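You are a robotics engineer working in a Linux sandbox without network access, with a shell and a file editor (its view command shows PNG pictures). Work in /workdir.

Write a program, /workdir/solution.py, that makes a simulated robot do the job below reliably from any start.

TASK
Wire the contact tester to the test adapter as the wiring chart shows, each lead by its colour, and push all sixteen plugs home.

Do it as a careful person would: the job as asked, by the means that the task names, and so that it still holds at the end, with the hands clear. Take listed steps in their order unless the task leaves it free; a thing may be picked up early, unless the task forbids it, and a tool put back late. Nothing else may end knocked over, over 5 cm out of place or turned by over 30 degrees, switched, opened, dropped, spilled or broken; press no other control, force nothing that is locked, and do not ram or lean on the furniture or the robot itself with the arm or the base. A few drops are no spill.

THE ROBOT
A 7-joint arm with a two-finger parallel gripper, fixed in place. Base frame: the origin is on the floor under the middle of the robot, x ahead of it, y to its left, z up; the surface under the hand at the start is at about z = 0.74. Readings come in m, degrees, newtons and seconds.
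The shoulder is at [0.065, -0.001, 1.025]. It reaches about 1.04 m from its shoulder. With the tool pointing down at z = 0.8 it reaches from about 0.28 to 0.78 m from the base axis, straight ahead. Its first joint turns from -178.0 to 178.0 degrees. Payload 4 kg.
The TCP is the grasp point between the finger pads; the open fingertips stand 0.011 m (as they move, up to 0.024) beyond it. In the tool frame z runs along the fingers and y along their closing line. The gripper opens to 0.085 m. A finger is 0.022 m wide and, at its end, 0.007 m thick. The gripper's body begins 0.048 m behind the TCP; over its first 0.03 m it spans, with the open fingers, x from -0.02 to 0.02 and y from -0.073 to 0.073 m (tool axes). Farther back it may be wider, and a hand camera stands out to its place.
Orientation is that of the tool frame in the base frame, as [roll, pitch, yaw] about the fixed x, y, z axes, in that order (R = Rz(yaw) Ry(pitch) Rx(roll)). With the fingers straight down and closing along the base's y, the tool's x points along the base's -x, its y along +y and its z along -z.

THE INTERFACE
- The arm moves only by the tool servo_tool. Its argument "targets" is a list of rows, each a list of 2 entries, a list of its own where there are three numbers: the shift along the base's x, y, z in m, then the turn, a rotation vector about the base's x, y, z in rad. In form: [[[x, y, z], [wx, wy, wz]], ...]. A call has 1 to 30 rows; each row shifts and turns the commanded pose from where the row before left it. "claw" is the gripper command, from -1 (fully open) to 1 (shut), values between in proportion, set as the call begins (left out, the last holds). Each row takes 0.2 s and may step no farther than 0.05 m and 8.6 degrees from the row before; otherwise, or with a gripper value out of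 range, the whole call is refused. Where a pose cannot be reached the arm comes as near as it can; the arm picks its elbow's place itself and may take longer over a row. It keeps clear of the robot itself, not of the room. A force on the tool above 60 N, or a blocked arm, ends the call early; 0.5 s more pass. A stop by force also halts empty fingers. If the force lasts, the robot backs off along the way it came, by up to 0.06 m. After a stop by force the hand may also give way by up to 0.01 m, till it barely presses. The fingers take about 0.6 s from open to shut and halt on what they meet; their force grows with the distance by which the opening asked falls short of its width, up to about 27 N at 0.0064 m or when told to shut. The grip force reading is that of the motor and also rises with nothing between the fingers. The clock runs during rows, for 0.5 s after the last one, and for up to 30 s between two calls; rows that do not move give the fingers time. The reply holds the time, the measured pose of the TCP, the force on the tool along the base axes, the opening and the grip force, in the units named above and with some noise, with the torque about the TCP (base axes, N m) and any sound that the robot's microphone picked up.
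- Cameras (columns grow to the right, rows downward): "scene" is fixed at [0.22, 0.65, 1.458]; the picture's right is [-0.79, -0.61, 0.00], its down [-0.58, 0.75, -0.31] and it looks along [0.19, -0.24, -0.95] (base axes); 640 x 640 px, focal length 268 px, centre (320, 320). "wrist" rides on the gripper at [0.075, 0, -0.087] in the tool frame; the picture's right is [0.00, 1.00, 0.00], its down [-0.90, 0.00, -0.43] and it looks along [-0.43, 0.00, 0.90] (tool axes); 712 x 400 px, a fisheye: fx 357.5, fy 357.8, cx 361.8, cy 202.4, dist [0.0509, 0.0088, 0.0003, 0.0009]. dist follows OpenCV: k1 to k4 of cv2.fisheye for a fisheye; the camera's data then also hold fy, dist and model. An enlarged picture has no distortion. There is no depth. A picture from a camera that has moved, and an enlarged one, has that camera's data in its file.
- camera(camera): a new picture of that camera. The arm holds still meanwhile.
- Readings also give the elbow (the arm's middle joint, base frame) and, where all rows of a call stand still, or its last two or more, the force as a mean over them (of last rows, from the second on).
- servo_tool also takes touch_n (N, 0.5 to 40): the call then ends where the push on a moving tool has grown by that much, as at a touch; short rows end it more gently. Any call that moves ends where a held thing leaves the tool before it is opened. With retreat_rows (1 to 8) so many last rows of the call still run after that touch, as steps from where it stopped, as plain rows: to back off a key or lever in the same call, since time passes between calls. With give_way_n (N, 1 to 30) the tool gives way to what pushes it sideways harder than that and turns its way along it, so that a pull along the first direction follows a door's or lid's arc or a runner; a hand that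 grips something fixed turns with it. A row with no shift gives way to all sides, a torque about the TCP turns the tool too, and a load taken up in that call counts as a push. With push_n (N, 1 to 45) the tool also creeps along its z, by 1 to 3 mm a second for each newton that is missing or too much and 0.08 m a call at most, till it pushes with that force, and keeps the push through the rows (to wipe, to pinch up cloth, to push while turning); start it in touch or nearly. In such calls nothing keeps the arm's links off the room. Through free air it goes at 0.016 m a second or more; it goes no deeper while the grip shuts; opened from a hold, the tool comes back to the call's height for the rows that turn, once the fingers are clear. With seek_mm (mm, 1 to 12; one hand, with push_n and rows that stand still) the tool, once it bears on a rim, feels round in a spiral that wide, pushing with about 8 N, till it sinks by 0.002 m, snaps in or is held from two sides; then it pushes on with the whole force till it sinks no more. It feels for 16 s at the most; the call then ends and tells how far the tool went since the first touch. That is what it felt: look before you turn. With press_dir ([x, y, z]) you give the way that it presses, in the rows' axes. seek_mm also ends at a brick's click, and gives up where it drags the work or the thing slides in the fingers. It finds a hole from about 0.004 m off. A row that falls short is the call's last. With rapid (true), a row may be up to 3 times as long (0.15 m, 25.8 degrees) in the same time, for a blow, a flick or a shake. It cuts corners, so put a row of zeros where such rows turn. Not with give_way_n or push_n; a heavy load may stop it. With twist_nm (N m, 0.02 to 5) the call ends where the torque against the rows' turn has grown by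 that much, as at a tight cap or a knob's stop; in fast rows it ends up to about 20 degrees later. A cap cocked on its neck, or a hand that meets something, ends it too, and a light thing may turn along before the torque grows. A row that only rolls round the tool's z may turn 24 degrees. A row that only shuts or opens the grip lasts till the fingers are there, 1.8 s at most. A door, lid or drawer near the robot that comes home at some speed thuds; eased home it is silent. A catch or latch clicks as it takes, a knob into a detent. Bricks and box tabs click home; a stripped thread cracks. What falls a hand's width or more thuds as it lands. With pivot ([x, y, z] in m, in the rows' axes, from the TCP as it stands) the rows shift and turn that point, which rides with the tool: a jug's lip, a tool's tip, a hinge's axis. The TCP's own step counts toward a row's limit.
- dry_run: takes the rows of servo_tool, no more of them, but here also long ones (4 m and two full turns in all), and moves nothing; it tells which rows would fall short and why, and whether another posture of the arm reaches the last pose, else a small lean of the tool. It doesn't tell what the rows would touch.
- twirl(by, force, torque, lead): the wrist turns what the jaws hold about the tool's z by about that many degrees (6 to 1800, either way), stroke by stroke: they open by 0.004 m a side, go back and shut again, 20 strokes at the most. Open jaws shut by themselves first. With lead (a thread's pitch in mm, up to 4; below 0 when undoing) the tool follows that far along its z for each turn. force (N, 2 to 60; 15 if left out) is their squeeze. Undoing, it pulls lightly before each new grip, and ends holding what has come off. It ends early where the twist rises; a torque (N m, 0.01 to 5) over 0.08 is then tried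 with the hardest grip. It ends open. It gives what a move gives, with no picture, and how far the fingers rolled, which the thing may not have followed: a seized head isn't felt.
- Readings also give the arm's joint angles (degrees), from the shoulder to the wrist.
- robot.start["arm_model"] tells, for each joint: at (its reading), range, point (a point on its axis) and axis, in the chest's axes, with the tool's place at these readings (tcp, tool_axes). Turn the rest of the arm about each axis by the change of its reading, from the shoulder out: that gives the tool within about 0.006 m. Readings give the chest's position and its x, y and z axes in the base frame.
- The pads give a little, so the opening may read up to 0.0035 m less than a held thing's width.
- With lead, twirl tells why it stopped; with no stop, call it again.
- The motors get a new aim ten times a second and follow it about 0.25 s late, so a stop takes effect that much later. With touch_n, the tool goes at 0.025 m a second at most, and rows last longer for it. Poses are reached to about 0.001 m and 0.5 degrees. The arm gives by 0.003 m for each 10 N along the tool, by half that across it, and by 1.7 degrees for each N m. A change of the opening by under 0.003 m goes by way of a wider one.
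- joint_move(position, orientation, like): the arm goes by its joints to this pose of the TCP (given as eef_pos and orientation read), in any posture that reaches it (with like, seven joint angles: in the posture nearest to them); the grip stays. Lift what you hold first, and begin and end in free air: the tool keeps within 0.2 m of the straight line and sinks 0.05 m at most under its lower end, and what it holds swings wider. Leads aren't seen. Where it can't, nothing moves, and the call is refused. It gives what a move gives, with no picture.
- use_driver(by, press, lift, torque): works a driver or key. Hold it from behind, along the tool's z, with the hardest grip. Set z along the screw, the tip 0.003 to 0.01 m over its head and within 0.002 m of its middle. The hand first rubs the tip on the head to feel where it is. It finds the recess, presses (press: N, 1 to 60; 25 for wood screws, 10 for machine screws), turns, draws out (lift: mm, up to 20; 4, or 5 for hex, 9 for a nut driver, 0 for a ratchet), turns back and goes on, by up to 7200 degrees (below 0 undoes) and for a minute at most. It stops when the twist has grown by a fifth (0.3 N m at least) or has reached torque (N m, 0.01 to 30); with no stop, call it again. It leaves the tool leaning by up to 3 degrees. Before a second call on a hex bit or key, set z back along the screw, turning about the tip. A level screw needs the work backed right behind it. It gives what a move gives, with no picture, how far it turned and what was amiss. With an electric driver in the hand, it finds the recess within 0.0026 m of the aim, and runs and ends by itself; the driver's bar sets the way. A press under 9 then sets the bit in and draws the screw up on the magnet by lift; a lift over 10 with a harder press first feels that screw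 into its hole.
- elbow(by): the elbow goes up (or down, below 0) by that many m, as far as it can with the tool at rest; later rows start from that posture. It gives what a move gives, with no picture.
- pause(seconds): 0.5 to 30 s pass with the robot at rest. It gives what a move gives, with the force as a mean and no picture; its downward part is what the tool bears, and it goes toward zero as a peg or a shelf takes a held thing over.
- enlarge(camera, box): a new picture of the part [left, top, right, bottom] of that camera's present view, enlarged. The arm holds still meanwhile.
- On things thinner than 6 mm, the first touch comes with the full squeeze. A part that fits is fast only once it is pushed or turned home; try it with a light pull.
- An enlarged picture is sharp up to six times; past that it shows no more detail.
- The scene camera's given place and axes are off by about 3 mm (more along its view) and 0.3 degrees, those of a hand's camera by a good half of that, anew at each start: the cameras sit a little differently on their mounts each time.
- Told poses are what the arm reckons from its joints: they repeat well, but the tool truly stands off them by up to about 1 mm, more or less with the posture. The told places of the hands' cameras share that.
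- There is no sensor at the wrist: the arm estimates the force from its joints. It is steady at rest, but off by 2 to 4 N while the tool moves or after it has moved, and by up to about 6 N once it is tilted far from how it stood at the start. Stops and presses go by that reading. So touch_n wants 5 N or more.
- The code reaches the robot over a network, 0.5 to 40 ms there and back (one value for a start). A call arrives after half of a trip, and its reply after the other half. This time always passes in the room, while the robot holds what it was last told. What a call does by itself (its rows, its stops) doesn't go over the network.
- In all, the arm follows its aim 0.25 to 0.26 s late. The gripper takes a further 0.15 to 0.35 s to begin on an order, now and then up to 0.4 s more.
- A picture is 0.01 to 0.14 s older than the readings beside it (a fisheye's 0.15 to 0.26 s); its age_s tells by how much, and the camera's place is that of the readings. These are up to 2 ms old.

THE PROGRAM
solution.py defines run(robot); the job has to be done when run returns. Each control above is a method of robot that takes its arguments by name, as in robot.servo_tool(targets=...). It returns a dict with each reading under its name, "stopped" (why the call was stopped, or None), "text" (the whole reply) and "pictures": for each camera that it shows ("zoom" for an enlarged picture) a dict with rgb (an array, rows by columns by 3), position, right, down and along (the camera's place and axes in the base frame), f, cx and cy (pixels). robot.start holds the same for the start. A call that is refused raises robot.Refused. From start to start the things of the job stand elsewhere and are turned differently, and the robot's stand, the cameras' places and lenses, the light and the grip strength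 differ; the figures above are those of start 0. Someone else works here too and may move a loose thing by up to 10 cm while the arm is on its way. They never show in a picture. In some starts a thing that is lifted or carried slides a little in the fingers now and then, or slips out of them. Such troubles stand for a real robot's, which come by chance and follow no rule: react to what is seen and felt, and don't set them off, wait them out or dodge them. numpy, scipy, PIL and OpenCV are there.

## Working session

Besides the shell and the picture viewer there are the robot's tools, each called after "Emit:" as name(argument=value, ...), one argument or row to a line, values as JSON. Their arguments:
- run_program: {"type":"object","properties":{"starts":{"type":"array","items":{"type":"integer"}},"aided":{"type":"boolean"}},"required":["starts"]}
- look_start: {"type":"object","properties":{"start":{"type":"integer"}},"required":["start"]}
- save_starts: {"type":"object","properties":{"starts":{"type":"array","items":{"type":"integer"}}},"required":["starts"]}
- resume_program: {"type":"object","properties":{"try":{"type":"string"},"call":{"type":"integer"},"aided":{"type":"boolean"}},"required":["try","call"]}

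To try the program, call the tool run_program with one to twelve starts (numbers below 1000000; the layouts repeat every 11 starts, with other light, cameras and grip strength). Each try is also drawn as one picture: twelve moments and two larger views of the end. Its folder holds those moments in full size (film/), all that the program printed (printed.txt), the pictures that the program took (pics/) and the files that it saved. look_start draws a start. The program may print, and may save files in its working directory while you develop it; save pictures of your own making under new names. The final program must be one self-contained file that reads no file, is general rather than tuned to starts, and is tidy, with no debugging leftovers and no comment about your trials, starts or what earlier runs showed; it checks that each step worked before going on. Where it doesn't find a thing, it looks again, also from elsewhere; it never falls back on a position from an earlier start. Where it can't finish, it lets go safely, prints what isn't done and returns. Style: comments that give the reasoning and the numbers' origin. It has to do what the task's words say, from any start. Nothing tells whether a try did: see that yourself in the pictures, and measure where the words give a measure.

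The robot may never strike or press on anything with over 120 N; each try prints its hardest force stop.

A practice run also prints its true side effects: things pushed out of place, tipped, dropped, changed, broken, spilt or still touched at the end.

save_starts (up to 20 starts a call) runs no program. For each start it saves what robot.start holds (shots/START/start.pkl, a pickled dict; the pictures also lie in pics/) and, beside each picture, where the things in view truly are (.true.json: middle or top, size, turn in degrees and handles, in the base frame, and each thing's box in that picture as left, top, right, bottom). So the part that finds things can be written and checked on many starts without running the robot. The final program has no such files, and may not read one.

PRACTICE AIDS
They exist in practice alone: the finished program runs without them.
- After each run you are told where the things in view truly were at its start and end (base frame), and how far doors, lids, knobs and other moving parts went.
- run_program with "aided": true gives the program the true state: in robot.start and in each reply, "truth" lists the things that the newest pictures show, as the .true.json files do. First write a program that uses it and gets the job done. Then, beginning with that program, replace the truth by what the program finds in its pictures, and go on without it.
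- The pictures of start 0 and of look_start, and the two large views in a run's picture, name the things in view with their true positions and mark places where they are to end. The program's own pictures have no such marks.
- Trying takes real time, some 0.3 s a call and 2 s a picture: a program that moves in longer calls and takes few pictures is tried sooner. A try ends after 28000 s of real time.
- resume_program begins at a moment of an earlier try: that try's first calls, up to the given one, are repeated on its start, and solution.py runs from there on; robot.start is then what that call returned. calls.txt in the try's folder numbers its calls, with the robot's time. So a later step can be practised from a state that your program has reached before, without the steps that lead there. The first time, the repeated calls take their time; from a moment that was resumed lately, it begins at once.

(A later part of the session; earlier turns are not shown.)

```bash
cd /workdir; cat src/50_work.py
```

```text
# ---------------------------------------------------------------------------
# Handling plugs
# ---------------------------------------------------------------------------
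# A plug lies level but goes in upright, so it is swivelled in the fingers till it points nearly
# along them. At this pitch the camera still sees the pin, and stays above the plugged wires.
WORK_PITCH = 12.0
STEEPEST_PITCH = 108    # beyond it, the camera would hit the box while the plug is swivelled
LIGHT_GRIP = 0.011      # an opening 2 mm under a plug's width squeezes it with about 8 N
FLOOR_Z = PANEL_Z - 0.0006      # the rings stand a little proud of what the pin feels
PICK_OPENING = 0.022    # 4.5 mm of play beside a plug, and room to its twin
WALL_ROOM, PLUG_ROOM = 0.038, 0.020     # what a finger needs from a plug's axis to a wall, or to a plug
OVER_WIRES = 0.135      # plugged wires arch up to about 0.12 above the mat
WIRES_TAUT = 0.24       # a plugged wire that hangs on the hand is taut before the TCP is so high
LEAD_REACH = 0.30       # between the plugs' tails; the wire is 0.40 long
LEAD_HANG = 0.43        # from a held plug's tail down to the other one's tip
LOOP = 0.17             # from the plugs of a lead that lies folded to its bend
SIDES = np.array([(-0.13, -0.01, 0), (0.45, -0.01, 0)])     # the open mat beside the boxes
Grasp = collections.namedtuple("Grasp", "cost p R opening")
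STANDING_HOLD = Plug(np.array([-0.002, 0, 0.020]), pitched(WORK_PITCH))     # for drawing one out


def side_of(place):
    return SIDES[int(place[0] > PANEL_MIDDLE[0])]


def grip_point(pitch):
    """The tool-frame place of the middle of a plug's body, held with its axis `pitch` degrees
    from the tool's z toward x. The pads' leading corner reaches 4.5 mm past the axis, which is
    2 mm short of the mat, and their tips stay behind the body's front."""
    c, s = np.cos(np.radians(pitch)), np.sin(np.radians(pitch))
    x = -0.0085 * c * np.sign(s)
    z = fingertip(2 * BODY_SIDE) - (0.0045 - (0.011 - abs(x)) * abs(c)) / abs(s)
    return np.stack([x + 0.001 * s * c, 0 * x, z + 0.001 * c * c], axis=-1)


class Worker:
    """What the hand does with a plug. It chooses its poses from a grid, by a cost in which each
    divisor is the deviation that counts as one drawback, and 100 rules a pose out."""

    def __init__(self, arm):
        self.arm = arm
        self.plugged = {}       # socket name: colour
        self.flats = {}         # socket name: the heading of its plug's flats
        self.unsure = False     # did touch and sight disagree about a plug's seat?
        self.misses = []        # grasps that didn't work
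        self.held = None        # the plug in the fingers, in the tool frame
        self.swivels = 0        # since it was taken
        self.lying = np.zeros((0, 3))   # points of the other leads that lie on the mat

    def standing(self):
        """Points on the plugs that stand in their sockets."""
        shape = np.column_stack(grid([-0.006, 0.006], [-0.006, 0.006], [0.015, 0.03, 0.045]))
        return np.vstack([np.zeros((0, 3))] + [SOCKETS[name] + shape for name in self.plugged])

    def arches(self):
        """Points where the wires of the standing plugs may arch."""
        shape = np.column_stack(grid([-0.024, 0, 0.024], [-0.024, 0, 0.024], [0.05, 0.07]))
        return np.vstack([np.zeros((0, 3))] + [SOCKETS[name] + shape for name in self.plugged])

    # ----- getting about -----

    def route(self, p, R, height=OVER_WIRES, point=None):
        """Stations to a tool pose: up, across with `point` (the fingertips if None) at that
        height or more, and down. If the straight way isn't free, it bends toward the robot."""
        arm = self.arm
        point = fingertip(0) * UP if point is None else point
        ends = [arm.drawn_in(q + UP * max(0, height - (q + Q @ point)[2]), Q) for q, Q in (arm.aim, (p, R))]
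        across = arm.path(ends[1:], point, start=ends[0])
        options = []
        for inward, up in itertools.product((0, 0.04, 0.08, 0.13, -0.05, -0.1), (0, 0.05)):
            vias = [(q + up * UP + inward * unit((arm.shoulder - q) * [1, 1, 0]), Q)
                    for q, Q in (across[len(across) // 4], across[len(across) * 3 // 4])]
            stations = [ends[0]] + (vias if inward or up else []) + [ends[1]]
            ps, Rs = map(np.array, zip(*arm.path(stations[1:], point, start=ends[0])))
            room = min(arm.ease(ps, Rs).min() + 0.1, (clearance(ps, Rs, arm.opening).min() - 0.005) / 0.01,
                       1 - 2 * crowding(ps, Rs, hand_boxes(arm.opening), self.arches()).max() ** 0.5)
            options.append((room, stations))
            if room > 0:
                break
        room, stations = max(options, key=lambda option: option[0])
        if room < 0: log("ROUTE tight", room)  #D
        return stations + [(p, R)]

    def go(self, p, R, height=OVER_WIRES, point=None, **options):
        point = fingertip(0) * UP if point is None else point
        self.arm.travel(self.route(p, R, height, point), point, feel=self.held is not None, **options)

    def passable(self, p, R, opening, shifts):
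        """For tool poses: are they within reach and clear of things, with each of these shifts?"""
        ok = np.ones(len(p), bool)
        for shift in shifts:
            ok[ok] = self.arm.ease(p[ok] + shift, R[ok]) > 0.05
            ok[ok] = clearance(p[ok] + shift, R[ok], opening) > 0.0005
            ok[ok] = crowding(p[ok] + shift, R[ok], hand_boxes(opening), self.standing()) == 0
        return ok

    def roll_to(self, p, R):
        """How far joint 7 has to turn to reach these poses."""
        return abs(self.arm.posture(p, R)[1][6] - self.arm.posture(*self.arm.aim)[1][6])

    def untwist(self):
        """Gets a contorted arm back into its usual posture. A joint move swings wide, so it starts
        high and far from the chart."""
        arm = self.arm
        if arm.contorted():
            log("CONTORTED", arm.joints)  #D
            place = np.clip(arm.aim[0], (-0.1, -0.15, 0.32), (0.4, -0.05, 0.4))
            arm.move(place, step=0.02)
            arm.change_posture(*arm.within_reach(place, np.zeros(3), tool_axes(90.0, 75.0)))

    def survey(self, target, sight=-UP, distance=0.37, wide=EY):
        """Two views of a place, 9 cm apart, as nearly as the arm can along `sight` and with
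        the picture's width along `wide`."""
        arm = self.arm
        self.untwist()
        heading, dip = grid(np.arange(-60, 250, 10.0), np.arange(25, 101, 5.0))
        R = tool_axes(heading, dip)
        p = arm.viewpoint(target, distance, R, above=11)[0]
        looking = unit(target - p - R @ arm.mount[0])
        # Shifted both across and along the picture, so that edges of any direction give depth.
        shift = 0.04 * R[..., 1] + 0.02 * level(heading)
        ease = np.minimum(arm.ease(p - shift, R), arm.ease(p + shift, R))
        room = np.minimum(clearance(p - shift, R, FULL_OPENING), clearance(p + shift, R, FULL_OPENING))
        cost = (np.degrees(np.arccos(looking @ unit(sight))) / 10 + self.roll_to(p, R) / 90 - ease
                + 2 * norm(np.cross(R[..., 1], wide))
                + 100 * ((ease < 0.1) | (room < 0.02) | (p[:, 2] < OVER_WIRES + 0.01)))
        i = cost.argmin()
        log("survey", target, heading[i], dip[i], cost[i])  #D
        views = []
        for place in sorted([p[i] - shift[i], p[i] + shift[i]], key=lambda q: norm(q - arm.aim[0])):
            self.go(place, R[i], opening=FULL_OPENING)
            views.append(arm.look(target))
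        return views

    # ----- picking up -----

    def plan_grasp(self, colour, plug, clutter):
        """The best tool pose for a plug. Square grips with the pin toward the camera are preferred;
        failing that any will do, even askew (the closing pads turn the plug) or leaning sideways."""
        arm = self.arm
        steep = abs(plug.axis[2]) > 0.7
        pitch, skew, lean, lift = grid(
            [30, 45, 55, 65, 75, 90, 100, 112, 124, 135, -55, -65, -75, -90, -100],
            [0, -15, 15, -28, 28, -40, 40],
            np.arange(-180, 180, 20) if steep else np.arange(-40, 41, 10), [0, 0.002, 0.004])
        down = turn(np.radians(lean)[:, None] * plug.axis) @ unit(
            np.cross(np.cross(UP + 1e-3 * EX, plug.axis), plug.axis))
        ahead = turn(np.radians(skew)[:, None] * down) @ plug.axis
        a = np.radians(abs(pitch))[:, None]
        z = ahead * np.cos(a) + down * np.sin(a)
        x = (ahead * np.sin(a) - down * np.cos(a)) * np.sign(pitch)[:, None]
        R = np.stack([x, np.cross(z, x), z], axis=-1)
        p = plug.centre - lift[:, None] * down - np.einsum("nij,nj->ni", R, grip_point(pitch))
        opening = PICK_OPENING + 0.00035 * abs(skew)
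        ease = arm.ease(p, R)
        # A flat hand leaves less to swivel, but presses on a wire that arches up to a socket.
        liked = 86 if colour in self.plugged.values() else 60
        cost = (abs(abs(pitch) - liked) / 20 + 4 * (pitch < 0) + (skew / 16) ** 2
                + lift / 0.0012 + 3 * (1 - ease) + (0 if steep else abs(lean) / 6))
        cost += 2 * (abs(pitch) > 90) + 4 * (pitch > STEEPEST_PITCH)
        for miss in self.misses:
            cost += 3 * (norm(p - miss.p) < 0.02) * (1 + (norm(turn_of(R @ miss.R.T)) < 0.3))
        ok = np.nonzero((ease > 0.05) & (z[:, 2] < -0.3))[0]
        wires, plugs = (points[norm(points - plug.centre) < 0.15] for points in clutter.around(plug))
        for width in np.unique(opening[ok]):
            i = ok[opening[ok] == width]
            for rise in (0, 0.03, 0.06):
                cost[i] += 100 * (clearance(p[i] + rise * UP, R[i], width) < 0.0005)
                i = i[cost[i] < 100]
            boxes = hand_boxes(width)
            between = (-0.011, -width / 2 - 0.007, -0.014, 0.011, width / 2 + 0.007, 0.023)
            cost[i] += np.minimum(crowding(p[i], R[i], boxes, plugs), 20) * 0.7
            cost[i] += np.minimum(crowding(p[i], R[i], between, wires), 6) * 0.7
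            cost[i] += 100 * crowding(p[i], R[i], boxes, self.standing())
            cost[i] += 2 * np.sqrt(crowding(p[i], R[i], boxes, self.arches()))
        if not len(ok) or cost[ok].min() >= 100:
            return None
        i = ok[cost[ok].argmin()]
        log("  grasp", plug, "pitch", pitch[i], "skew", skew[i], "lean", lean[i], "lift", lift[i], "ease", ease[i], "cost", cost[i])  #D
        return Grasp(cost[i], p[i], R[i], opening[i])

    def descend(self, p):
        """Lowers the fingers to a place near the mat. Returns how far above it they met something."""
        arm = self.arm
        met = arm.move(p, step=0.004, touch_n=6)
        short = arm.pose[0][2] - p[2]
        if met:
            log("  touched", short)  #D
            arm.move(arm.pose[0] + 0.001 * UP)
        elif short > 0.001:     # friction in the joints
            arm.move(arm.aim[0] + p - arm.pose[0])
        return short if met else 0.0

    def pick(self, colour, plug, grasp, clutter, views):
        """Takes a plug that the survey found, after a last look from just above it."""
        arm = self.arm
        self.go(grasp.p + 0.055 * UP, grasp.R, opening=0.05)
        close = arm.look(plug.centre, 260)
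        plug = sharpen_plug(views + [close], refine_plug(plug_scorer(views + [close], colour), plug))
        play = np.column_stack(grid(*[[-0.0015, 0, 0.0015]] * 3))   # the views disagree that much
        still = plug_scorer([close], colour)(plug.centre + play, plug.axis + 0 * play, 1).max()
        log("  close", plug, still)  #D
        if still < 0.4 or plug.score < 0.35:
            raise Trouble("the plug is no longer where it was seen")
        grasp = self.plan_grasp(colour, plug, clutter)
        if grasp is None:
            raise Trouble("the fingers can't get at the plug")
        self.misses.append(grasp)       # till it has worked
        arm.grip(grasp.opening)
        self.go(grasp.p + 0.018 * UP, grasp.R, height=plug.centre[2] + 0.03)
        short = self.descend(grasp.p)
        if 0.003 < short < 0.009:   # on a pin or a wire beside the plug; narrower, they may slip past
            arm.grip(0.016)
            short = self.descend(grasp.p)
        if short > 0.005:
            raise Trouble("something lies under the fingers")
        arm.grip(0)
        log("  gripped", arm.opening, arm.pose[0] - grasp.p, arm.force, arm.joints, arm.reply["finger_force"])  #D
        self.expect_plug()
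        self.held, self.swivels = plug.gripped(*arm.pose), 0
        if not in_the_open(plug.centre):
            try:
                arm.travel([(arm.aim[0] + 0.14 * UP, arm.aim[1])], step=0.015, feel=True)
            except Snag:        # a plugged wire is in the grip too, so the plug goes back
                arm.move(grasp.p + 0.01 * UP, step=0.008, touch_n=6)
                self.held = None
                raise

    def tow(self, plug, wire, clutter):
        """Takes a plug that the fingers can't get round to a free place, by pinching its wire at one
        of the given points. Returns whether it did."""
        arm, opening = self.arm, 0.012
        if len(wire) < 6 or not in_the_open(plug.centre):
            return False
        at, flip, skew, dip, aside = grid(np.arange(4, len(wire) - 1), [0, 180], [0, -15, 15, -30, 30],
                                          np.arange(40, 111, 10.0), [0, -0.002, 0.002])
        R = tool_axes(heading_of(wire[at - 1] - wire[at + 1]) + flip + skew, dip)
        # The pads' lowest edge goes right down to the mat, since the wire is only 3 mm thick.
        edge = fingertip(opening) * UP - np.clip(0.1 * R[:, 2, :1], -0.011, 0.011) * EX
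        p = wire[at] * [1, 1, 0] + aside[:, None] * R[..., 1] - np.einsum("nij,nj->ni", R, edge)
        cost = abs(dip - 90) / 25 + abs(skew) / 12 + at / 10 + abs(aside) / 0.002 + 3 * (1 - arm.ease(p, R))
        ok = np.nonzero(self.passable(p, R, opening, [0.001 * UP, 0.03 * UP, 0.06 * UP]))[0]
        points = np.vstack([clutter.wires, clutter.plugs])
        away = norm(points[:, None] - wire).min(axis=1)
        cost[ok] += crowding(p[ok], R[ok], hand_boxes(opening), points[(away > 0.0045) & (away < 0.08)])
        if not len(ok) or cost[ok].min() > 8.5:
            return False
        i = ok[cost[ok].argmin()]
        ends = p[i] + self.free_spots(side_of(plug.centre), clutter.plugs) - plug.centre * [1, 1, 0]
        ends = ends[self.passable(ends, R[[i] * len(ends)], opening, [0.015 * UP, 0.06 * UP])]
        log("TOW", at[i], flip[i], skew[i], dip[i], aside[i], cost[i], ends[:1] - p[i])  #D
        if not len(ends):
            return False
        self.go(p[i] + 0.02 * UP, R[i], opening=opening)
        arm.move(p[i] - 0.003 * UP, step=0.003, touch_n=7)
        arm.grip(0)
        log("  pinched", (arm.pose[0] - p[i]) * 1000, arm.opening, arm.force); arm.look(wire[at[i]])  #D
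        places = [p[i] + 0.035 * UP, ends[0] + 0.035 * UP, ends[0] + 0.015 * UP]
        arm.travel([(place, R[i]) for place in places], step=0.015, feel=True)
< truncated lines 260-479 >
...        + 100 * (clearance(p, R, PICK_OPENING) < 0.001))
        i = cost.argmin()
        self.go(p[i] + 0.02 * UP, R[i], point=held.at(PIN_END), step=0.02)
        arm.move(p[i], step=0.004, touch_n=6)

    def let_go(self, opening=PICK_OPENING):
        """Opens the fingers and draws them straight up out of the wires. If one hangs on the hand,
        it goes down again and rolls out from under it."""
        arm, self.held = self.arm, None
        if abs(arm.opening - opening) > 0.002:
            arm.grip(opening)
        p, R = arm.aim
        p = p - 0.02 * R[:, 2]
        over, high = (p + UP * max(0, z - p[2]) for z in (OVER_WIRES, WIRES_TAUT))
        for roll in (0, 70, -70, 140, -140):
            Q = turn(np.radians(roll) * UP) @ R
            stations = [(p, R), (over, R)]
            if roll:
                stations = [(over, arm.aim[1]), arm.within_reach(over, np.zeros(3), Q)]
            stations.append(arm.within_reach(high, np.zeros(3), Q))
            with contextlib.suppress(Snag):
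                return arm.travel(stations, step=0.015, rest=0, feel=True)

    # ----- plugging in -----

    def plan_stance(self, name, held, anchor, entry=0.0):
        """Tool axes with a held plug upright over a socket, and room for the hand `entry` farther
        ahead too. The wire leaves the hand at the back, so that should be toward the lead's other
        end, in socket `anchor` or on the mat; the camera should look past the standing plugs."""
        arm = self.arm
        heading = np.arange(-180, 180, 5.0)
        trailing = heading_of(SOCKETS[name] - (SOCKETS[anchor] if anchor else side_of(SOCKETS[name])))
        R = tool_axes(heading, np.full_like(heading, 90 + pitch_of(held)))
        p = SOCKETS[name] - R @ held.at(BODY_HALF)
        ahead = p + entry * level(heading)
        ease = np.minimum(arm.ease(p, R), arm.ease(ahead + 0.11 * UP, R))
        boxes, standing = hand_boxes(PICK_OPENING), self.standing()
        standing = standing[norm((standing - SOCKETS[name])[:, :2]) > 0.01]
        sight = (0.01, -0.012, -0.06, 0.06, 0.012, 0.06)
        cost = (3 * (1 - ease) + (wrap(heading - trailing) / 60) ** 2 + 100 * (ease < 0)
                + 100 * (clearance(ahead + 0.015 * UP, R, PICK_OPENING) < 0.005)
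                + 5 * np.maximum(crowding(p, R, boxes, standing), crowding(ahead, R, boxes, standing))
                + 0.3 * np.sqrt(crowding(p, R, boxes, standing + 0.03 * UP))
                + 0.6 * np.sqrt(crowding(p, R, sight, np.vstack([standing, standing + 0.03 * UP]))))
        if name in self.plugged:
            cost += 4 * np.sin(2 * np.radians(heading - self.flats[name])) ** 2
        for miss in self.misses:
            cost += 5 * (norm(p - miss.p) < 0.02) * (norm(turn_of(R @ miss.R.T)) < 0.7)
        i = cost.argmin()
        log("  stance", name, heading[i], ease[i], cost[i])  #D
        return R[i]

    def arc(self, p, R, anchor):
        """Goes to a pose over the wires in a high arc round the lead's other plug, so that no slack
        trails through the standing plugs. The hand rolls at the top, where the wire hangs below it
        and can't get over a knuckle or the camera."""
        arm, tail = self.arm, self.held.at(TAIL_END)
        q, Q = arm.aim
        start = q + Q @ tail
        places = np.linspace(start, p + R @ tail, 7)[[0, 0, 1, 2, 3, 4, 5]]
        away = norm((places - SOCKETS[anchor])[:, :2])
        rise = np.sqrt(np.maximum(LEAD_REACH ** 2 - away ** 2, 0.1 ** 2))
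        places[:, 2] = PANEL_Z + BODY_HALF - TAIL_END + rise
        places[:2, 2] = np.maximum((0.1, 0.17), start[2])
        top = 2 + rise[2:].argmax()
        stations = ([arm.within_reach(place, tail, Q) for place in places[:top + 1]]
                    + [arm.within_reach(place, tail, R) for place in places[top:]])
        try:
            arm.travel(stations + [(p, R)], tail, step=0.02, feel=True)
        except Snag:    # the straight way needs less slack
            self.go(p, R, point=self.held.at(PIN_END), step=0.02)

    def carry(self, name, anchor):
        """Brings the pin over a socket. A lead that spans less than half its length is lowered
        nearer the robot first, so that its loop hangs down in front, where no plug can pinch it."""
        R, tip = self.plan_stance(name, self.held, anchor), self.held.at(PIN_END)
        p = SOCKETS[name] + (OVER_WIRES - PANEL_Z) * UP - R @ tip
        spare = 0.2 - norm(SOCKETS[name] - SOCKETS[anchor]) if anchor else 0
        if spare > 0:
            self.arc(*self.arm.within_reach(p - spare * EY, np.zeros(3), R), anchor)
            self.arm.look(SOCKETS[anchor] - 0.05 * EY); shot(self.arm)  #D
            self.arm.travel([(p, R)], tip, step=0.02, feel=True)
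        elif anchor:
            self.arc(p, R, anchor)
        else:
            self.go(p, R, point=tip, step=0.02)
        self.expect_plug()

    def pin_tip(self):
        p, R = self.arm.pose
        return p + R @ self.held.at(PIN_END)

    def heading(self):
        return heading_of(self.arm.aim[1][:, 0])

    def upright(self, spot, held=None):
        """The tool pose, at its present heading, with the plug upright and its tip at a spot."""
        held = held or self.held
        R = tool_axes(self.heading(), 90 + pitch_of(held))
        return spot - R @ held.at(PIN_END), R

    def peck(self, spot):
        """Lowers the pin on a spot till it meets something; returns the height of its tip."""
        arm = self.arm
        p, R = self.upright(spot + 0.008 * UP)
        if self.pin_tip()[2] < PANEL_Z + 0.003:
            arm.move(np.append(arm.aim[0][:2], p[2]), step=0.008)
        arm.move(p, R, step=0.006)
        # Friction in the joints leaves the arm a millimetre or two off, so it corrects on the way.
        for _ in range(2):
            arm.move(arm.aim[0] - 0.7 * (self.pin_tip() - spot) * [1, 1, 0] - 0.002 * UP)
        error = (self.pin_tip() - spot) * [1, 1, 0]
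        arm.move(arm.aim[0] - 0.7 * error - 0.022 * UP, step=0.0025, touch_n=8)
        log("  peck", (error * 1000).round(1), ((self.pin_tip() - spot) * 1000).round(1), arm.force.round(1), bool(arm.reply["stopped"]))  #D
        return self.pin_tip()[2]

    def find_hole(self, name, rake):
        """Gets the pin a few millimetres into a socket, after raking wires away by `rake` (if None,
        only where one is seen). Returns the socket's place as seen from here, or None."""
        arm, socket = self.arm, SOCKETS[name]
        arm.move(*self.upright(socket + 0.016 * UP), step=0.015, rest=2)
        view = self.check_held(0.6, 270)
        if not self.straight():
            return None
        px = find_ring(view, socket, 0.004)
        if px is not None:
            socket = view.at_height(px, PANEL_Z)
        log("  ring", None if px is None else ((socket - SOCKETS[name]) * 1000).round(1))  #D
        ahead, aside = level(self.heading()), level(self.heading() + 90)
        # A touch beside the hole tells how far the tip really is from the camera.
        floor = self.peck(socket + 0.006 * aside)
        if not arm.reply["stopped"]:
            return None
        sight = unit(self.held.at(PIN_END) - arm.mount[0])
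        if abs(floor - PANEL_Z - 0.003) > 0.001:        # else it may stand on a wire
            shift = sight * (FLOOR_Z - floor) / (arm.pose[1] @ sight)[2]
            self.held = Plug(self.held.centre + shift, self.held.axis)
        if rake or (rake is None and wire_across(view, socket)):
            self.rake(socket, rake or 0.02)
        for a, b in [(0, 0), (1, 0), (-1, 0), (0, 1), (0, -1), (2, 0), (-2, 0)]:
            if self.peck(socket + 0.0025 * (a * ahead + b * aside)) < PANEL_Z - 0.004:
                return socket
        return None

    def rake(self, socket, reach):
        """Pushes wires away from a socket with the pin, so that the plug won't pinch them."""
        arm = self.arm
        arm.move(np.append(arm.aim[0][:2], self.upright(socket + 0.006 * UP)[0][2]), step=0.006)
        places = [socket + 0.006 * UP, socket + 0.0015 * UP]
        for way in (reach * EY, -reach * EY, 0.014 * EX, -0.014 * EX):    # the neighbours are near in x
            places += [socket + 0.005 * unit(way) + 0.0008 * UP, socket + way + 0.0008 * UP, places[1]]
        arm.follow(arm.path([self.upright(place) for place in places], step=0.008))
        log("  rake", reach)  #D

    def sidestep(self, socket, way):
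        """Brings the held plug back over a socket from one side. A wire that hangs in the air there
        then slides along its flank, instead of being pressed down under it."""
        places = socket + np.array([0.08 * UP, 0.08 * UP + way, 0.008 * UP + way, 0.008 * UP])
        self.arm.travel([self.upright(place) for place in places], step=0.015, feel=True)

    def push(self):
        """Pushes the held plug the rest of the way. Returns whether it was heard to snap and went
        as deep as its pin is long."""
        arm = self.arm
        # It takes about 17 N, for which the arm gives 5 to 10 mm.
        rest = PIN_LENGTH - (PANEL_Z - self.pin_tip()[2])
        arm.move(arm.pose[0] - (rest + 0.013) * UP, step=0.003, touch_n=24)
        log("  push", ((self.pin_tip()[2] - PANEL_Z) * 1000).round(1), arm.force.round(1), arm.heard, bool(arm.reply["stopped"]), arm.opening, arm.reply["finger_force"])  #D
        home = "snap" in arm.heard and self.pin_tip()[2] < PANEL_Z - PIN_LENGTH + 0.0002
        arm.unload()
        return home

    def press(self, name, socket):
        """Presses on the shoulders of a standing plug, where the fingers can't slide. Starts and
        ends with open fingers round the plug. Returns whether they got as low as a plug that is
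        home lets them; if not, a wire may lie under the plug, or just under a fingertip."""
        arm = self.arm
        home = socket + (2 * BODY_HALF + fingertip(0.009)) * UP
        arm.move(home + 0.016 * UP, tool_axes(self.heading(), 90.0), step=0.01)
        arm.grip(0.009)     # the tail's root is that thick
        arm.move(home - 0.017 * UP, step=0.0025, touch_n=28)
        short = arm.pose[0][2] - home[2]
        log("  press", ((arm.pose[0] - home) * 1000).round(1), arm.force.round(1), arm.heard, bool(arm.reply["stopped"]), arm.opening)  #D
        if short < -0.004:
            del self.plugged[name]
            raise Trouble(f"no plug stands in socket {name}")
        arm.move(arm.pose[0] + 0.003 * UP)
        arm.grip(PICK_OPENING)
        arm.move(*self.upright(socket - PIN_LENGTH * UP, STANDING_HOLD), step=0.008)
        return short < HOME_GAP

    def seen_home(self, socket):
        """Does a picture from between the open fingers show the plug home? None if it can't tell."""
        profile, ring = seat_profile(self.arm.look(socket + BODY_HALF * UP, 220), socket, 0.0015)
        gap = GAPS[profile.argmax()]
        log("  seat", gap * 1000, profile.max(), profile[GAPS < HOME_GAP].max(), ring, seat_profile.last * 1000)  #D
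        # Wires in the line of sight and glare can fake fits of up to 0.55.
        if gap < HOME_GAP and min(profile.max(), ring) > 0.55:
            return True
        return False if gap > PROUD_GAP and profile.max() > 0.62 else None

    def check_seat(self, name, socket, felt_home):
        """May a plug stay as it was just pushed in? It snaps even with a wire pinched under it."""
        seen = self.seen_home(socket) if felt_home else False
        if seen or self.press(name, socket):
            return True
        again = self.seen_home(socket)
        verdict = seen if again is None else again
        self.unsure |= verdict is None
        return verdict is not False

    def insert(self, colour, name, anchor, rake=None):
        """Brings the held plug to a socket and pushes it home. If it pinches a wire, it is drawn
        out again and the wire raked away."""
        for attempt in range(5):
            self.expect_plug()
            self.straighten(anchor)
            if norm((self.pin_tip() - SOCKETS[name]) * [1, 1, 0.3]) > 0.02:
                self.carry(name, anchor)
            socket = self.find_hole(name, rake)
            if socket is None:
                rake = 0    # raking may be what shifted the plug in the fingers
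                continue
            felt_home = self.push()
            if not felt_home and self.pin_tip()[2] > PANEL_Z - PIN_LENGTH / 2:
                continue        # the plug gave way in the fingers, and wouldn't stand by itself
            self.flats[name] = self.heading() + rolls(self.arm.opening)[0]
            self.arm.grip(PICK_OPENING)
            self.plugged[name], self.held = colour, None
            if self.check_seat(name, socket, felt_home) or attempt == 4:
                self.let_go()
                self.arm.look(SOCKETS[name], 300)  #D
                log("RESULT", colour, name, "home")  #D
                return
            self.unplug(name)
            self.sidestep(socket, 0.033 * EY * (-1) ** attempt)     # half way to the other row
            rake = 0.025 + 0.004 * attempt
        raise Trouble("the pin didn't find its socket")

    def straddle(self, name, anchor):
        """Gets the fingers round a standing plug. They go down shut beside it and open only there, so
        that no wire that arches over the plug gets between them. If one does, they try another side."""
        arm, entry = self.arm, 0.021    # half a finger's and half a plug's width, with some play
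        for attempt in range(3):
            R = self.plan_stance(name, STANDING_HOLD, anchor, entry)
            p = SOCKETS[name] - R @ STANDING_HOLD.at(BODY_HALF)
            beside = p + entry * unit(R[:, 0] * [1, 1, 0])
            self.go(beside + 0.08 * UP, R, opening=0)
            arm.move(beside + 0.004 * UP, step=0.008, touch_n=SNAG_N)
            arm.grip(PICK_OPENING)
            arm.move(p, step=0.005, touch_n=SNAG_N)
            log("  straddle", (arm.pose[0] - p) * 1000); arm.look(SOCKETS[name], 300)  #D
            if norm(arm.pose[0] - p) < 0.006:
                arm.grip(0)
                if arm.opening < 2 * BODY_SIDE + 0.0015 or attempt == 2:
                    return
            self.misses.append(Grasp(0, p, R, 0))
            self.let_go()
        raise Trouble(f"the fingers can't get at socket {name}")

    def unplug(self, name):
        """Draws out the standing plug that is between the fingers."""
        arm = self.arm
        arm.grip(0)
        log("  unplug", arm.opening)  #D
        self.held = Plug(SOCKETS[name] + BODY_HALF * UP, -UP).gripped(*arm.pose)
        # Should it slip from the fingers, it may well stay in the socket: an inspection will tell.
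        alarms, self.unsure = (arm.popped, self.unsure), True
        self.expect_plug()
        arm.move(arm.aim[0] + 0.03 * UP, step=0.004, touch_n=30)
        log("  unplugged", arm.heard, arm.force, arm.opening)  #D
        self.expect_plug()
        del self.plugged[name]
        (arm.popped, self.unsure), self.swivels = alarms, 0
```

```bash
cd /workdir; cat src/60_job.py
```

```text
# ---------------------------------------------------------------------------
# The job
# ---------------------------------------------------------------------------
MOST_STEPS = 18                             # for one plug; then it gives up on that lead
ALL_STEPS, MOST_INSPECTIONS = 90, 10        # for the whole job
Choice = collections.namedtuple("Choice", "cost plug grasp clutter views")


class Job:
    """Decides what is to be done next, and keeps track of what is done."""

    def __init__(self, robot):
        self.robot = robot
        self.mishaps = Trouble, robot.Refused, ValueError   # the last: a fit with nothing to go on
        self.arm = Arm(robot)
        self.worker = Worker(self.arm)
        self.chart = {}         # colour: its two sockets
        self.sides = {}         # colour: the side on which the lead was last seen
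        self.problems = {}      # colour: the latest mishap with that lead
        self.doubtful = []      # sockets whose plugs the last inspection didn't see home
        self.steps = collections.Counter()      # colour: the steps spent on that lead's next plug
        self.urgent = None      # the colour of a lead that is in another one's way
        self.strained = set()   # sockets whose wire was tugged since their plug went in

    def find_bench(self):
        scene, start = self.robot.start["pictures"]["scene"], self.arm.pose_base
        for _ in range(3):
            try:
                return calibrate(self.arm, scene)
            except self.mishaps:
                with contextlib.suppress(*self.mishaps):    # back out of the scene camera's way
                    self.arm.travel([self.arm.to_bench(*start)])
                scene = self.robot.camera(camera="scene")["pictures"]["scene"]
        raise Trouble("the tester and the adapter weren't found")

    def survey(self, *where):
        """Like the worker's survey, but with a second go; no views if the arm can't get there."""
        for _ in range(2):
            with contextlib.suppress(*self.mishaps):
                return self.worker.survey(*where)
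            log("TROUBLE survey")  #D
        return []

    def study_chart(self):
        """Reads the chart from one place after another, till two readings agree."""
        middle, readings = CHART_CORNER + CHART_WIDTH / 2 * EX + 0.15 * CHART_UP, []
        for sight, distance in [((0, 1, -1.4), 0.42), ((0, 1, -0.9), 0.45), ((0.3, 1, -0.7), 0.5)]:
            for view in self.survey(middle, sight, distance, EX):
                with contextlib.suppress(Trouble):
                    readings.append(read_chart(view))
                    if readings.count(readings[-1]) == 2:
                        return readings[-1]
        raise Trouble("the chart can't be read")

    def prepare(self):
        """Finds the bench, reads the chart and notes on which side each lead lies."""
        self.find_bench()
        self.chart = self.study_chart()
        log(self.chart)  #D
        surveys = [self.survey(side) for side in SIDES]
        for colour in self.chart:
            found = [views and find_plugs(views, colour)[:2] for views in surveys]
            self.sides[colour] = SIDES[np.argmax([sum(plug.score ** 4 for plug in plugs) for plugs in found])]

    # ----- one lead -----

    def anchor(self, colour):
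        """A socket that has a plug of this lead in it, or None."""
        return next((name for name in self.chart[colour] if name in self.worker.plugged), None)

    def open_leads(self):
        """The colours of the leads that are neither finished nor given up."""
        return [colour for colour, names in self.chart.items()
                if self.steps[colour] < MOST_STEPS and not set(names) <= set(self.worker.plugged)]

    def lead_on(self, colour, views):
        """An unfinished lead that lies across this one, or None. Shadows can pass for black wire."""
        shown = all if colour == "black" else any
        return next((other for other in self.open_leads() if other != colour
                     and shown(lies_on(view, other, colour) for view in views)), None)

    def is_loose_plug(self, plug, colour, views):
        # Plugs in plain sight score over 0.7. On the boxes and the chart, look-alikes reach
        # about 0.62, and dark gaps more.
        limit = (0.5 if in_the_open(plug.centre) else 0.64) + 0.12 * (colour == "black")
        standing = any(norm(plug.centre - SOCKETS[name] - 0.02 * UP) < 0.015 for name in self.worker.plugged)
        on_chart = plug.centre[1] > CHART_CORNER[1] and plug.centre[2] > PANEL_Z
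        return not (standing or on_chart) and (plug.score > limit or plainly_outlined(views, plug))

    def search(self, colour):
        """Looks in one place after another; yields the loose plugs of a colour where it sees any."""
        side, lying = self.sides[colour], []
        outward = np.sign(side[0] - PANEL_MIDDLE[0]) * EX
        places = [(side, -UP), (side + 0.08 * outward + 0.13 * EY, -UP),
                  (PANEL_MIDDLE + 0.1 * outward, -UP), (PANEL_MIDDLE - 0.1 * outward, -UP),
                  (side - 0.12 * EY, (0, 0.5, -1)), (SIDES.sum(axis=0) - side, -UP)]
        for views in filter(None, itertools.starmap(self.survey, places)):
            lying.append(lying_points(views, set(PAINTS) - {colour}))
            self.worker.lying = np.vstack(lying)
            plugs = [plug for plug in find_plugs(views, colour) if self.is_loose_plug(plug, colour, views)]
            log(colour, "x", plugs)  #D
            if plugs:
                yield plugs, views

    def options(self, colour):
        """A Choice for each loose plug seen, the best first. It looks till it has a good one, or all."""
        choices, loose = [], 1 if self.anchor(colour) else 2
        for plugs, views in self.search(colour):
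            clutter = Clutter(views)
            for plug in plugs[:loose]:
                plug = sharpen_plug(views, plug) if plug.axis[2] else plug
                grasp = self.worker.plan_grasp(colour, plug, clutter)
                cost = grasp.cost if grasp else 100 + norm(plug.centre - self.arm.shoulder)
                cost += 20 * (not in_the_open(plug.centre)) + 60 * max(0.7 - plug.score, 0)
                choices.append(Choice(cost, plug, grasp, clutter, views))
            all_seen = sum(plug.score > 0.72 for plug in plugs) >= loose
            if all_seen or any(choice.cost < 20 for choice in choices):
                break
        return sorted(choices, key=lambda choice: choice.cost)

    def shift(self, colour, choices):
        """Moves one of these plugs to where it is easier to take. Returns whether it did."""
        worker = self.worker
        return (any(worker.tow(c.plug, trace_wire(c.views, colour, c.plug), c.clutter) for c in choices)
                or worker.roll_clear(choices[0].plug, choices[0].clutter)
                or any(worker.sweep(c.plug, c.clutter) for c in choices))

    def fish(self, colour, place):
        """Fetches a plug that the fingers can't get at onto the open mat, by its plugged twin."""
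        worker, anchor = self.worker, self.anchor(colour)
        log("FISH", colour, anchor, place)  #D
        self.sides[colour] = side_of(SOCKETS[anchor])
        worker.straddle(anchor, None)
        worker.unplug(anchor)
        worker.haul(place, self.sides[colour])
        worker.insert(colour, anchor, None)

    def advance(self, colour):
        """One step toward having both plugs of a lead in. A plug takes one step if all goes well;
        after more, now and then another means is tried than the one that seems best."""
        self.steps[colour] += 1
        worker, step, anchor = self.worker, self.steps[colour], self.anchor(colour)
        choices = self.options(colour)
        best = choices[0] if choices else None
        # A lead that lies across this one would be carried along and fall between the boxes.
        self.urgent = self.lead_on(colour, best.views) if best and anchor and step < 5 else None
        if self.urgent:
            log("UNDER", self.urgent)  #D
            return
        # Grasps that cost over 7 are far askew, shallow or crowded, and often lose the plug.
        awkward = best and (best.grasp is None or best.grasp.cost > 7)
        if awkward and step % 3 and self.shift(colour, choices[:2]):
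            return
        if anchor and (not best or best.cost > (100, 26)[step % 2] or step % 4 == 0):
            self.fish(colour, best.plug.centre if best else SOCKETS[anchor])
            self.steps[colour] += -step % 4     # the next three steps go to the plug itself
            return
        if not best or best.grasp is None:
            raise Trouble(f"no {colour} plug can be taken")
        _, plug, grasp, clutter, views = best
        self.sides[colour] = side = side_of(SOCKETS[anchor] if anchor else plug.centre)
        worker.pick(colour, plug, grasp, clutter, views)
        if not anchor:
            twin = max((other.plug for other in choices if norm(other.plug.centre - plug.centre) > 0.011),
                       key=score_of, default=None)
            if twin and in_the_open(twin.centre):
                place = twin.centre
            else:       # it may lie among the standing plugs, so it is lifted out before anything drags it
                place = worker.haul((twin or plug).centre, side)
            if twin and in_the_open(twin.at(-LOOP)) and self.lead_on(colour, views):
                place = twin.at(-LOOP)      # it is drawn out under the other lead, which stays down
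            worker.straighten(None)
            worker.haul(place, side)
        name = min(set(self.chart[colour]) - {anchor}, key=lambda name: abs(SOCKETS[name][0] - side[0]))
        worker.insert(colour, name, anchor)
        worker.misses.clear()
        self.steps[colour] = 0

    def recover(self, colour, mishap):
        """Empties the hand after a mishap, putting a plug down on the mat if it can."""
        worker, self.problems[colour] = self.worker, mishap
        log("TROUBLE", mishap, "".join(__import__("traceback").format_exception(mishap)) if isinstance(mishap, ValueError) else "")  #D
        shot(self.arm)  #D
        for again in (False, True):
            with contextlib.suppress(*self.mishaps):
                if worker.held is not None:
                    worker.expect_plug()
                    if again:
                        worker.untwist()
                    worker.put_down(self.sides[colour])
                break
        with contextlib.suppress(*self.mishaps):
            worker.let_go()

    # ----- all of them -----

    def inspect(self):
        """The sockets whose plugs can't be seen home from any of several sides, with the gaps under
        them. From this far a gap is good to about 0.5 mm, so a reading over that calls for more views."""
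        plugged, views, gaps = self.worker.plugged, [], {}
        for names, inward in [("12345678", EX), ("ABCDEFGH", -EX)]:
            names = [name for name in names if name in plugged]
            for sight in (0.4 * EY + 0.8 * inward, EY - 0.2 * inward, 0.4 * EY - 0.8 * inward):
                if not names:
                    break
                middle = np.mean([SOCKETS[name] for name in names], axis=0)
                views += self.survey(middle + 0.02 * UP, sight - UP, 0.25, 0 * EX)
                gaps.update({name: standing_gap(views, SOCKETS[name], plugged[name]) for name in names})
                log("inspect", {k: round(gaps[k] * 1000, 2) for k in names})  #D
                names = [name for name in names if gaps[name] > HOME_GAP]
        return {name: gap for name, gap in gaps.items() if gap > 0.0009 or name in self.strained}

    def make_sure(self, name, gap):
        """Presses a doubtful plug and looks at it closely. Returns whether that was all it needed.
        A gap that was plain from afar has to be gone at the next inspection, else the plug is set anew."""
        worker, socket, colour = self.worker, SOCKETS[name], self.worker.plugged[name]
        plain = 0.0016 < gap < np.inf
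        log("INSPECT", name)  #D
        self.strained.discard(name)
        try:
            twin = next(other for other in self.chart[colour] if other != name)
            R = tool_axes(heading_of(worker.plan_stance(name, STANDING_HOLD, twin)[:, 0]), 90.0)
            worker.go(np.append(socket[:2], OVER_WIRES + fingertip(0)), R, opening=PICK_OPENING)
            pressed = worker.press(name, socket)
            proud = not pressed and (worker.seen_home(socket) is False or plain and name in self.doubtful)
            worker.let_go()
            if not proud:
                return pressed or not plain
            worker.straddle(name, twin)
            worker.unplug(name)
            worker.insert(colour, name, self.anchor(colour), rake=0.025)
        except self.mishaps as mishap:
            self.recover(colour, mishap)
        return False

    def wire(self):
        """Connects the leads, those with the most slack first so that it lies under the others. Work
        on one lead can pull at another, so all are inspected and mended at the end, and as soon as
        there is cause, while few wires are in the way."""
        def cause():
            return self.arm.popped or self.worker.unsure

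        def rank(colour):       # a stubborn lead waits for the others after every six steps
            span = norm(np.subtract(*map(SOCKETS.get, self.chart[colour])))
            return self.steps[colour] // 6, span.round(3)

        count = itertools.count()
        for _ in range(MOST_INSPECTIONS):
            while self.open_leads() and not cause() and next(count) < ALL_STEPS:
                colour, self.urgent = self.urgent or min(self.open_leads(), key=rank), None
                anchor, tugs = self.anchor(colour), self.arm.tugs
                try:
                    self.advance(colour)
                except self.mishaps as mishap:
                    self.recover(colour, mishap)
                if anchor and self.arm.tugs > tugs:
                    self.strained.add(anchor)
                if overdue(self.arm): return  #D
            self.arm.popped = self.worker.unsure = False
            self.doubtful = [name for name, gap in self.inspect().items() if not self.make_sure(name, gap)]
            if not (self.open_leads() or self.doubtful or cause()):
                break

    def undone(self):
        return [name for name in SOCKETS if name in self.doubtful or name not in self.worker.plugged]

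    def stand_clear(self):
        """Takes the open hand well above the wires."""
        with contextlib.suppress(*self.mishaps):
            self.worker.let_go()
            self.worker.go(*self.arm.viewpoint(PANEL_MIDDLE, 0.4, tool_axes(90.0, 65.0), above=9),
                           opening=FULL_OPENING)
            self.arm.look(PANEL_MIDDLE, 300); log("panel")  #D


def run(robot):
    job = Job(robot)
    try:
        job.prepare()
        job.wire()
    except job.mishaps as mishap:
        print(f"Stopped: {mishap}")
    if job.chart:
        job.stand_clear()
    undone = job.undone()
    print(f"Not done: sockets {', '.join(undone)}" if undone else "All sixteen plugs are home.")
    for colour, problem in job.problems.items():
        if set(job.chart[colour]) & set(undone):
            print(f"The {colour} lead: {problem}")
```

```bash
cd /workdir; sed -n 258,482p src/50_work.py
```

```text
        places = [p[i] + 0.035 * UP, ends[0] + 0.035 * UP, ends[0] + 0.015 * UP]
        arm.travel([(place, R[i]) for place in places], step=0.015, feel=True)
        arm.look(ends[0])  #D
        self.let_go(opening)
        return True

    def roll_clear(self, plug, clutter):
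        """Rolls a plug that lies along a wall or another plug away from it, under the shut
        fingertips. Each stroke turns it onto its next flat. Returns whether it did."""
        arm, across = self.arm, unit(np.cross(UP, plug.axis))
        top, others = np.append(plug.centre[:2], 2 * BODY_SIDE), clutter.around(plug)[1]

        def room_beside(shift):
            place = top + shift * across
            return np.min(norm(others - place) + WALL_ROOM - PLUG_ROOM, initial=room_at(place + 0.032 * UP))

        before, room, after = map(room_beside, (-0.002, 0, 0.002))
        if plug.centre[2] > 0.025 or not 0.004 < room < WALL_ROOM or abs(after - before) < 0.002:
            return False
        across *= np.sign(after - before)
        if room_beside(0.03) < 0.025:       # it lies in a slot
            return False
        flip, skew, tilt, lean, lead = grid([0, 180], [0, -15, 15, -30, 30], [0, -8, 8, -16, 16],
                                            np.arange(-40, 41, 10), np.arange(-0.002, 0.0081, 0.002))
        R = tool_axes(heading_of(across) + flip + skew, 90.0 + tilt)
        R = turn(np.radians(lean)[:, None] * across) @ R
        # The lower edge of the two 7 mm thick fingertips goes on the plug's middle.
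        edge = fingertip(0) * UP - np.clip(0.05 * R[:, 2, 1:2], -0.007, 0.007) * EY
        p = top + lead[:, None] * across - np.einsum("nij,nj->ni", R, edge)
        cost = (abs(skew) / 15 + abs(tilt) / 6 + abs(lean) / 20 + np.exp(lead / 0.003)
                + 100 * (np.minimum(arm.ease(p, R), arm.ease(p + 0.05 * across, R)) < 0.05)
                + 100 * (np.minimum(clearance(p, R, 0), clearance(p + 0.04 * UP, R, 0)) < 0.0015)
                + 100 * crowding(p, R, hand_boxes(0), self.standing()))
        i = cost.argmin()
        log("ROLL", room, "skew", skew[i], "tilt", tilt[i], "lean", lean[i], "lead", lead[i], cost[i])  #D
        if cost[i] >= 100:
            return False
        self.go(p[i] + 0.025 * UP, R[i], opening=0)
        for start in p[i] + np.arange(0, 0.04 - room, 2 * BODY_SIDE)[:, None] * across:
            arm.move(np.append(start[:2], arm.aim[0][2]), step=0.01)
            if not arm.move(start - 0.005 * UP, step=0.003, touch_n=5):
                break
            low = arm.pose[0] - 0.0012 * UP     # presses with about 4 N
            log("  stroke", (arm.pose[0] - start) * 1000)  #D
            end = low + 0.026 * across
            arm.follow(arm.path([(q, R[i]) for q in (low, end, end + 0.015 * UP)], step=0.003))
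        self.let_go(0)
        return True

    def sweep(self, plug, clutter):
        """Draws a plug that lies too far off for a grip toward the middle of its side of the mat, as
        far as there is room, with the shut fingertips behind its wire. Returns whether it did."""
        arm, way = self.arm, unit(np.cross(UP, plug.axis))
        gain = way @ (side_of(plug.centre) - plug.centre)
        way *= np.sign(gain)
        others = clutter.around(plug)[1]
        others = others[(others - plug.centre) @ way > 0]

        def roomy(length):      # for a finger beside it
            moved = Plug(plug.centre + length * way, plug.axis)
            return (room_at(moved.centre + WALL_ROOM * UP) > WALL_ROOM
                    and np.all(moved.distance(others) > PLUG_ROOM))

        length = max(itertools.takewhile(roomy, np.arange(0.004, 0.041, 0.004)), default=0)
        if abs(gain) < 0.06 or length < 0.01 or not in_the_open(plug.centre):
            return False
        heading, lean, bearing, along, behind = grid(
            np.arange(0, 360, 15.0), np.arange(0, 46, 5), np.arange(-30, 31, 10),
            [-0.040, -0.032, -0.024], [0.013, 0.016, 0.019, 0.024])
        hinge = level(heading_of(plug.centre - arm.shoulder) + bearing - 90)
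        R = turn(np.radians(lean)[:, None] * hinge) @ tool_axes(heading, 90 + 0 * heading)
        p = plug.at(along[:, None]) - behind[:, None] * way - fingertip(0) * R[..., 2]
        # The fingertips' lowest corner passes 1.2 mm over the mat, below the middle of the wire.
        p[:, 2] = 0.0012 + abs(R[:, 2, :2]) @ (0.011, 0.007) - fingertip(0) * R[:, 2, 2]
        slack = behind - abs(way @ R[..., :2]) @ (0.011, 0.007)
        cost = lean / 20 + abs(bearing) / 30 + along / 0.008 + behind / 0.01
        free = self.passable(p, R, 0, [0 * UP, 0.03 * UP, 0.06 * UP, 0.06 * way])
        ok = np.nonzero(free & (slack > 0.004))[0]
        if not len(ok):
            return False
        for points in (clutter.plugs, clutter.wires):
            near = points[norm(points - plug.centre) < 0.1]
            cost[ok] += np.minimum(crowding(p[ok], R[ok], hand_boxes(0), near), 30) * 0.5
        i = ok[cost[ok].argmin()]
        log("SWEEP", way, length, heading[i], lean[i], bearing[i], along[i], behind[i], cost[i], len(ok))  #D
        self.go(p[i] + 0.025 * UP, R[i], opening=0)
        if arm.move(p[i], step=0.003, touch_n=6):
            arm.move(arm.pose[0] + 0.0005 * UP)
        arm.move(arm.aim[0] + (slack[i] + length) * way, step=0.005)
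        self.let_go(0)
        return True

    def expect_plug(self):
        """Makes sure, by the opening, that the fingers hold a plug."""
        if not 0.012 < self.arm.opening < 0.019:    # across the flats up to across the edges
            self.held = None
            raise Trouble("the fingers don't hold the plug's body")

    def check_held(self, play=1.0, size=220):
        """Corrects the held plug's pose by a picture, if that shows it clearly enough."""
        self.expect_plug()
        p, R = self.arm.pose
        view = self.arm.look(p + R @ self.held.at(0.012), size)
        held = measure_held(view, self.held, play)
        if held.score < 0.62:       # wrong poses reach about 0.5
            other = search_held(view)       # a plug swivels far more easily than it slides
            other.score -= np.interp(norm(other.centre - self.held.centre), (0.004, 0.012), (0.03, 0.13))
            held = max(held, other, key=score_of)
        log("  held", (held.centre * 1000).round(1), round(pitch_of(held), 1), round(held.score, 2), "moved", ((held.at(PIN_END) - self.held.at(PIN_END)) * 1000).round(1), round(pitch_of(held) - pitch_of(self.held), 1), self.arm.opening, "guess", *self.held.centre, pitch_of(self.held))  #D
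        shift = np.cross(held.at(PIN_END) - self.held.at(PIN_END), unit(held.at(PIN_END) - self.arm.mount[0]))
        jumped = self.held.score > 0.5 and norm(shift) > 0.0015     # across the line of sight
        if held.score > 0.45 and (not jumped or has_moved(view, self.held, held)):
            self.held = held
        return view

    def swivel(self, anchor):
        """Turns the plug in the fingers to the working pitch, by easing its tip against the side
        wall of a box (they are screwed down): the nearer one, if a lead with its other plug in
        socket `anchor` reaches there. A hard grip would stick and jump."""
        arm, held = self.arm, self.held
        self.swivels += 1
        if abs(pitch_of(held)) > STEEPEST_PITCH or self.swivels > 3:
            raise Trouble("the plug has to be put down and taken anew")
        walls = [(x, into) for x, into in [(TESTER[0], EX), (ADAPTER[3], -EX)]
                 if anchor is None or abs(x - SOCKETS[anchor][0]) < LEAD_REACH - 0.06]
        x, into = min(walls, key=lambda wall: abs(wall[0] - arm.pose[0][0]))
        facing = 1 if pitch_of(held) > WORK_PITCH else -1      # is the camera toward the wall?
        # The plug turns about a point some 4 mm behind the middle of what the pads cover.
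        pivot = held.at(-0.004)
        pitch = np.linspace(pitch_of(held), WORK_PITCH, 11)
        # Its slope from upright: over 70 degrees it would slide, under 18 its body would touch.
        slope = np.linspace(np.interp(facing * pitch[0], (18, 55, 75, 90), (18, 55, 55, 70)), 18, 11)
        heading = heading_of(facing * into)
        R = tool_axes(heading + 0 * pitch, 90 + pitch - facing * slope)
        tips = pivot + (PIN_END + 0.004) * pitched(pitch)
        # The arm gives 1 mm for each newton. Without that allowance the tip slides up the wall.
        give = np.interp(np.arange(11), (0, 2, 5, 10), (0.003, 0.006, 0.005, 0.0015))[:, None] * into
        p = np.array([x, 0, 0.030]) + give - np.einsum("nij,nj->ni", R, tips)

        def cost(y):
            q = p + y * EY
            ease, boxes = arm.ease(q, R).min(), hand_boxes(arm.opening)
            return (abs(y - arm.pose[0][1]) / 0.06 + 2 * (1 - ease) + 100 * (ease < 0)
                    + 100 * (clearance(q - 0.004 * into, R, arm.opening).min() < 0)
                    + 10 * crowding(q, R, boxes, self.standing()).max()
                    + np.sqrt(crowding(q, R, boxes, self.arches()).max()))

        y = min(np.arange(-0.11, 0.075, 0.011), key=cost)
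        log("  swivel", y, cost(y), pitch[0])  #D
        p += y * EY
        near = (x * EX - self.pin_tip()) @ into > 0 and abs(y - self.pin_tip()[1]) < 0.12
        if anchor and ((self.pin_tip() - x * EX) @ into > 0.05 or abs(wrap(heading - self.heading())) > 60):
            self.arc(p[0] + (OVER_WIRES - 0.03) * UP - 0.05 * into, R[0], anchor)
        self.go(p[0] - 0.016 * into, R[0], 0.065 if near else OVER_WIRES, tips[0], step=0.02)
        self.expect_plug()
        arm.grip(LIGHT_GRIP)
        arm.follow(arm.path([(p[0], R[0])], step=0.005) + list(zip(p[1:], R[1:])), rest=1)
        q, Q = arm.pose
        gap = (x * EX - q - Q @ pivot) @ into - 0.001
        axis = into * gap - UP * np.sqrt(max((PIN_END + 0.004) ** 2 - gap ** 2, 0))
        axis = unit(axis @ Q * [1, 0, 1])
        self.held = Plug(pivot + 0.004 * axis, axis)
        log("  swivelled", (q - p[-1]) * 1000, arm.force, pitch_of(self.held), arm.opening)  #D
        arm.grip(0)
        arm.travel([(p[-1] - 0.016 * into, R[-1]), (p[-1] - 0.03 * into + 0.025 * UP, R[-1])], step=0.015)
        if arm.opening > 0.016:     # the light grip was a hard one then
            raise Trouble("the plug is held by its edges")
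        self.check_held(1.2)

    def straight(self):
        """Does the held plug point along the fingers, and stand far enough out of them?"""
        return -6 < pitch_of(self.held) < 27 and self.held.centre[2] > 0.012

    def straighten(self, anchor):
        while not self.straight():
            self.swivel(anchor)

    def free_spots(self, side, *taken):
        """Places near the middle of a side of the mat, first those farthest from the other leads and
        from the points in `taken`."""
        shifts = np.column_stack(grid([0, 0.02, 0.04], np.arange(-0.06, 0.081, 0.01), [0]))
        spots = side - 0.02 * EY + shifts * [np.sign(side[0] - PANEL_MIDDLE[0]), 1, 1]
        crowd = ramp(norm(spots[:, None] - np.vstack([self.lying, *taken])), 0.055, 0.02).sum(axis=1)
        return spots[np.argsort(crowd / 10 + norm(shifts) / 0.03)]

    def haul(self, twin, side):
        """Lifts the whole lead by the held plug, straight up over the place of its twin, and lays
        that on the open mat, about at the place returned. Left alone, a twin is dragged against a
        box or the chart. The hand leaves toward the robot, so the twin's pin points away from it."""
        arm, tail = self.arm, self.held.at(TAIL_END)
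        inward, rest = np.sign(PANEL_MIDDLE[0] - side[0]) * EX, self.free_spots(side)[0]
        spot = rest - 0.03 * inward + 0.055 * EY    # it topples, and its wire draws it, that far
        over = np.array([twin[0], np.clip(twin[1], -0.12, 0.11), 0])    # away from edge and chart
        top = LEAD_HANG + (OVER_WIRES if (twin - side) @ inward > 0.1 else 0.04)
        places = np.array([over + 0.28 * UP, over + top * UP, spot + top * UP,
                           spot + (LEAD_HANG - 0.01) * UP,
                           spot + 0.06 * inward - 0.10 * EY + (LEAD_HANG - 0.10) * UP,
                           spot + 0.13 * inward - 0.11 * EY + 0.24 * UP])
        R = tool_axes(*grid(np.arange(0, 181, 15.0), np.arange(20, 91, 10.0)))
        ease = np.min([arm.ease(place - R @ tail, R) for place in places], axis=0)
        # High up, a hand that points across the arm drives the elbow down.
        askew = np.max([abs(arm.posture(place - R @ tail, R)[1][4]) for place in places], axis=0)
        R = R[np.argmax(3 * np.minimum(ease, 0.7) - askew / 30 - 0.5 * norm(turn_of(R @ arm.aim[1].T)))]
        log("  haul", over, rest, top, ease.max(), R[:, 2])  #D
        p, Q = arm.aim
        stations = [arm.within_reach(p + UP * max(0, 0.2 - p[2]), np.zeros(3), Q)]
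        stations += [arm.within_reach(place, tail, R) for place in places]
        with contextlib.suppress(Snag):
            arm.travel(stations[:4], step=0.02, rest=4, feel=True)      # the twin stops swinging
            shot(arm)  #D
            arm.travel(stations[4:], step=0.015)
        return rest

    def put_down(self, side):
        """Lays the held plug on the mat, as level as the hand can hold it."""
        arm, held = self.arm, self.held
        R = tool_axes(*grid(np.arange(-180, 180, 15.0), np.arange(45, 136, 10.0)))
        ends = [held.at(PIN_END), held.at(TAIL_END)] + [fingertip(0) * UP + x * EX for x in (-0.011, 0.011)]
        lowest = np.min([(R @ end)[:, 2] for end in ends] + [(R @ held.centre)[:, 2] - BODY_SIDE], axis=0)
        p = self.free_spots(side)[0] - (R @ held.centre) * [1, 1, 0] + (0.003 - lowest[:, None]) * UP
        cost = (3 * abs((R @ held.axis)[:, 2]) + self.roll_to(p, R) / 45 + 100 * (arm.ease(p, R) < 0.1)
                + 100 * (clearance(p, R, PICK_OPENING) < 0.001))
        i = cost.argmin()
        self.go(p[i] + 0.02 * UP, R[i], point=held.at(PIN_END), step=0.02)
        arm.move(p[i], step=0.004, touch_n=6)
```

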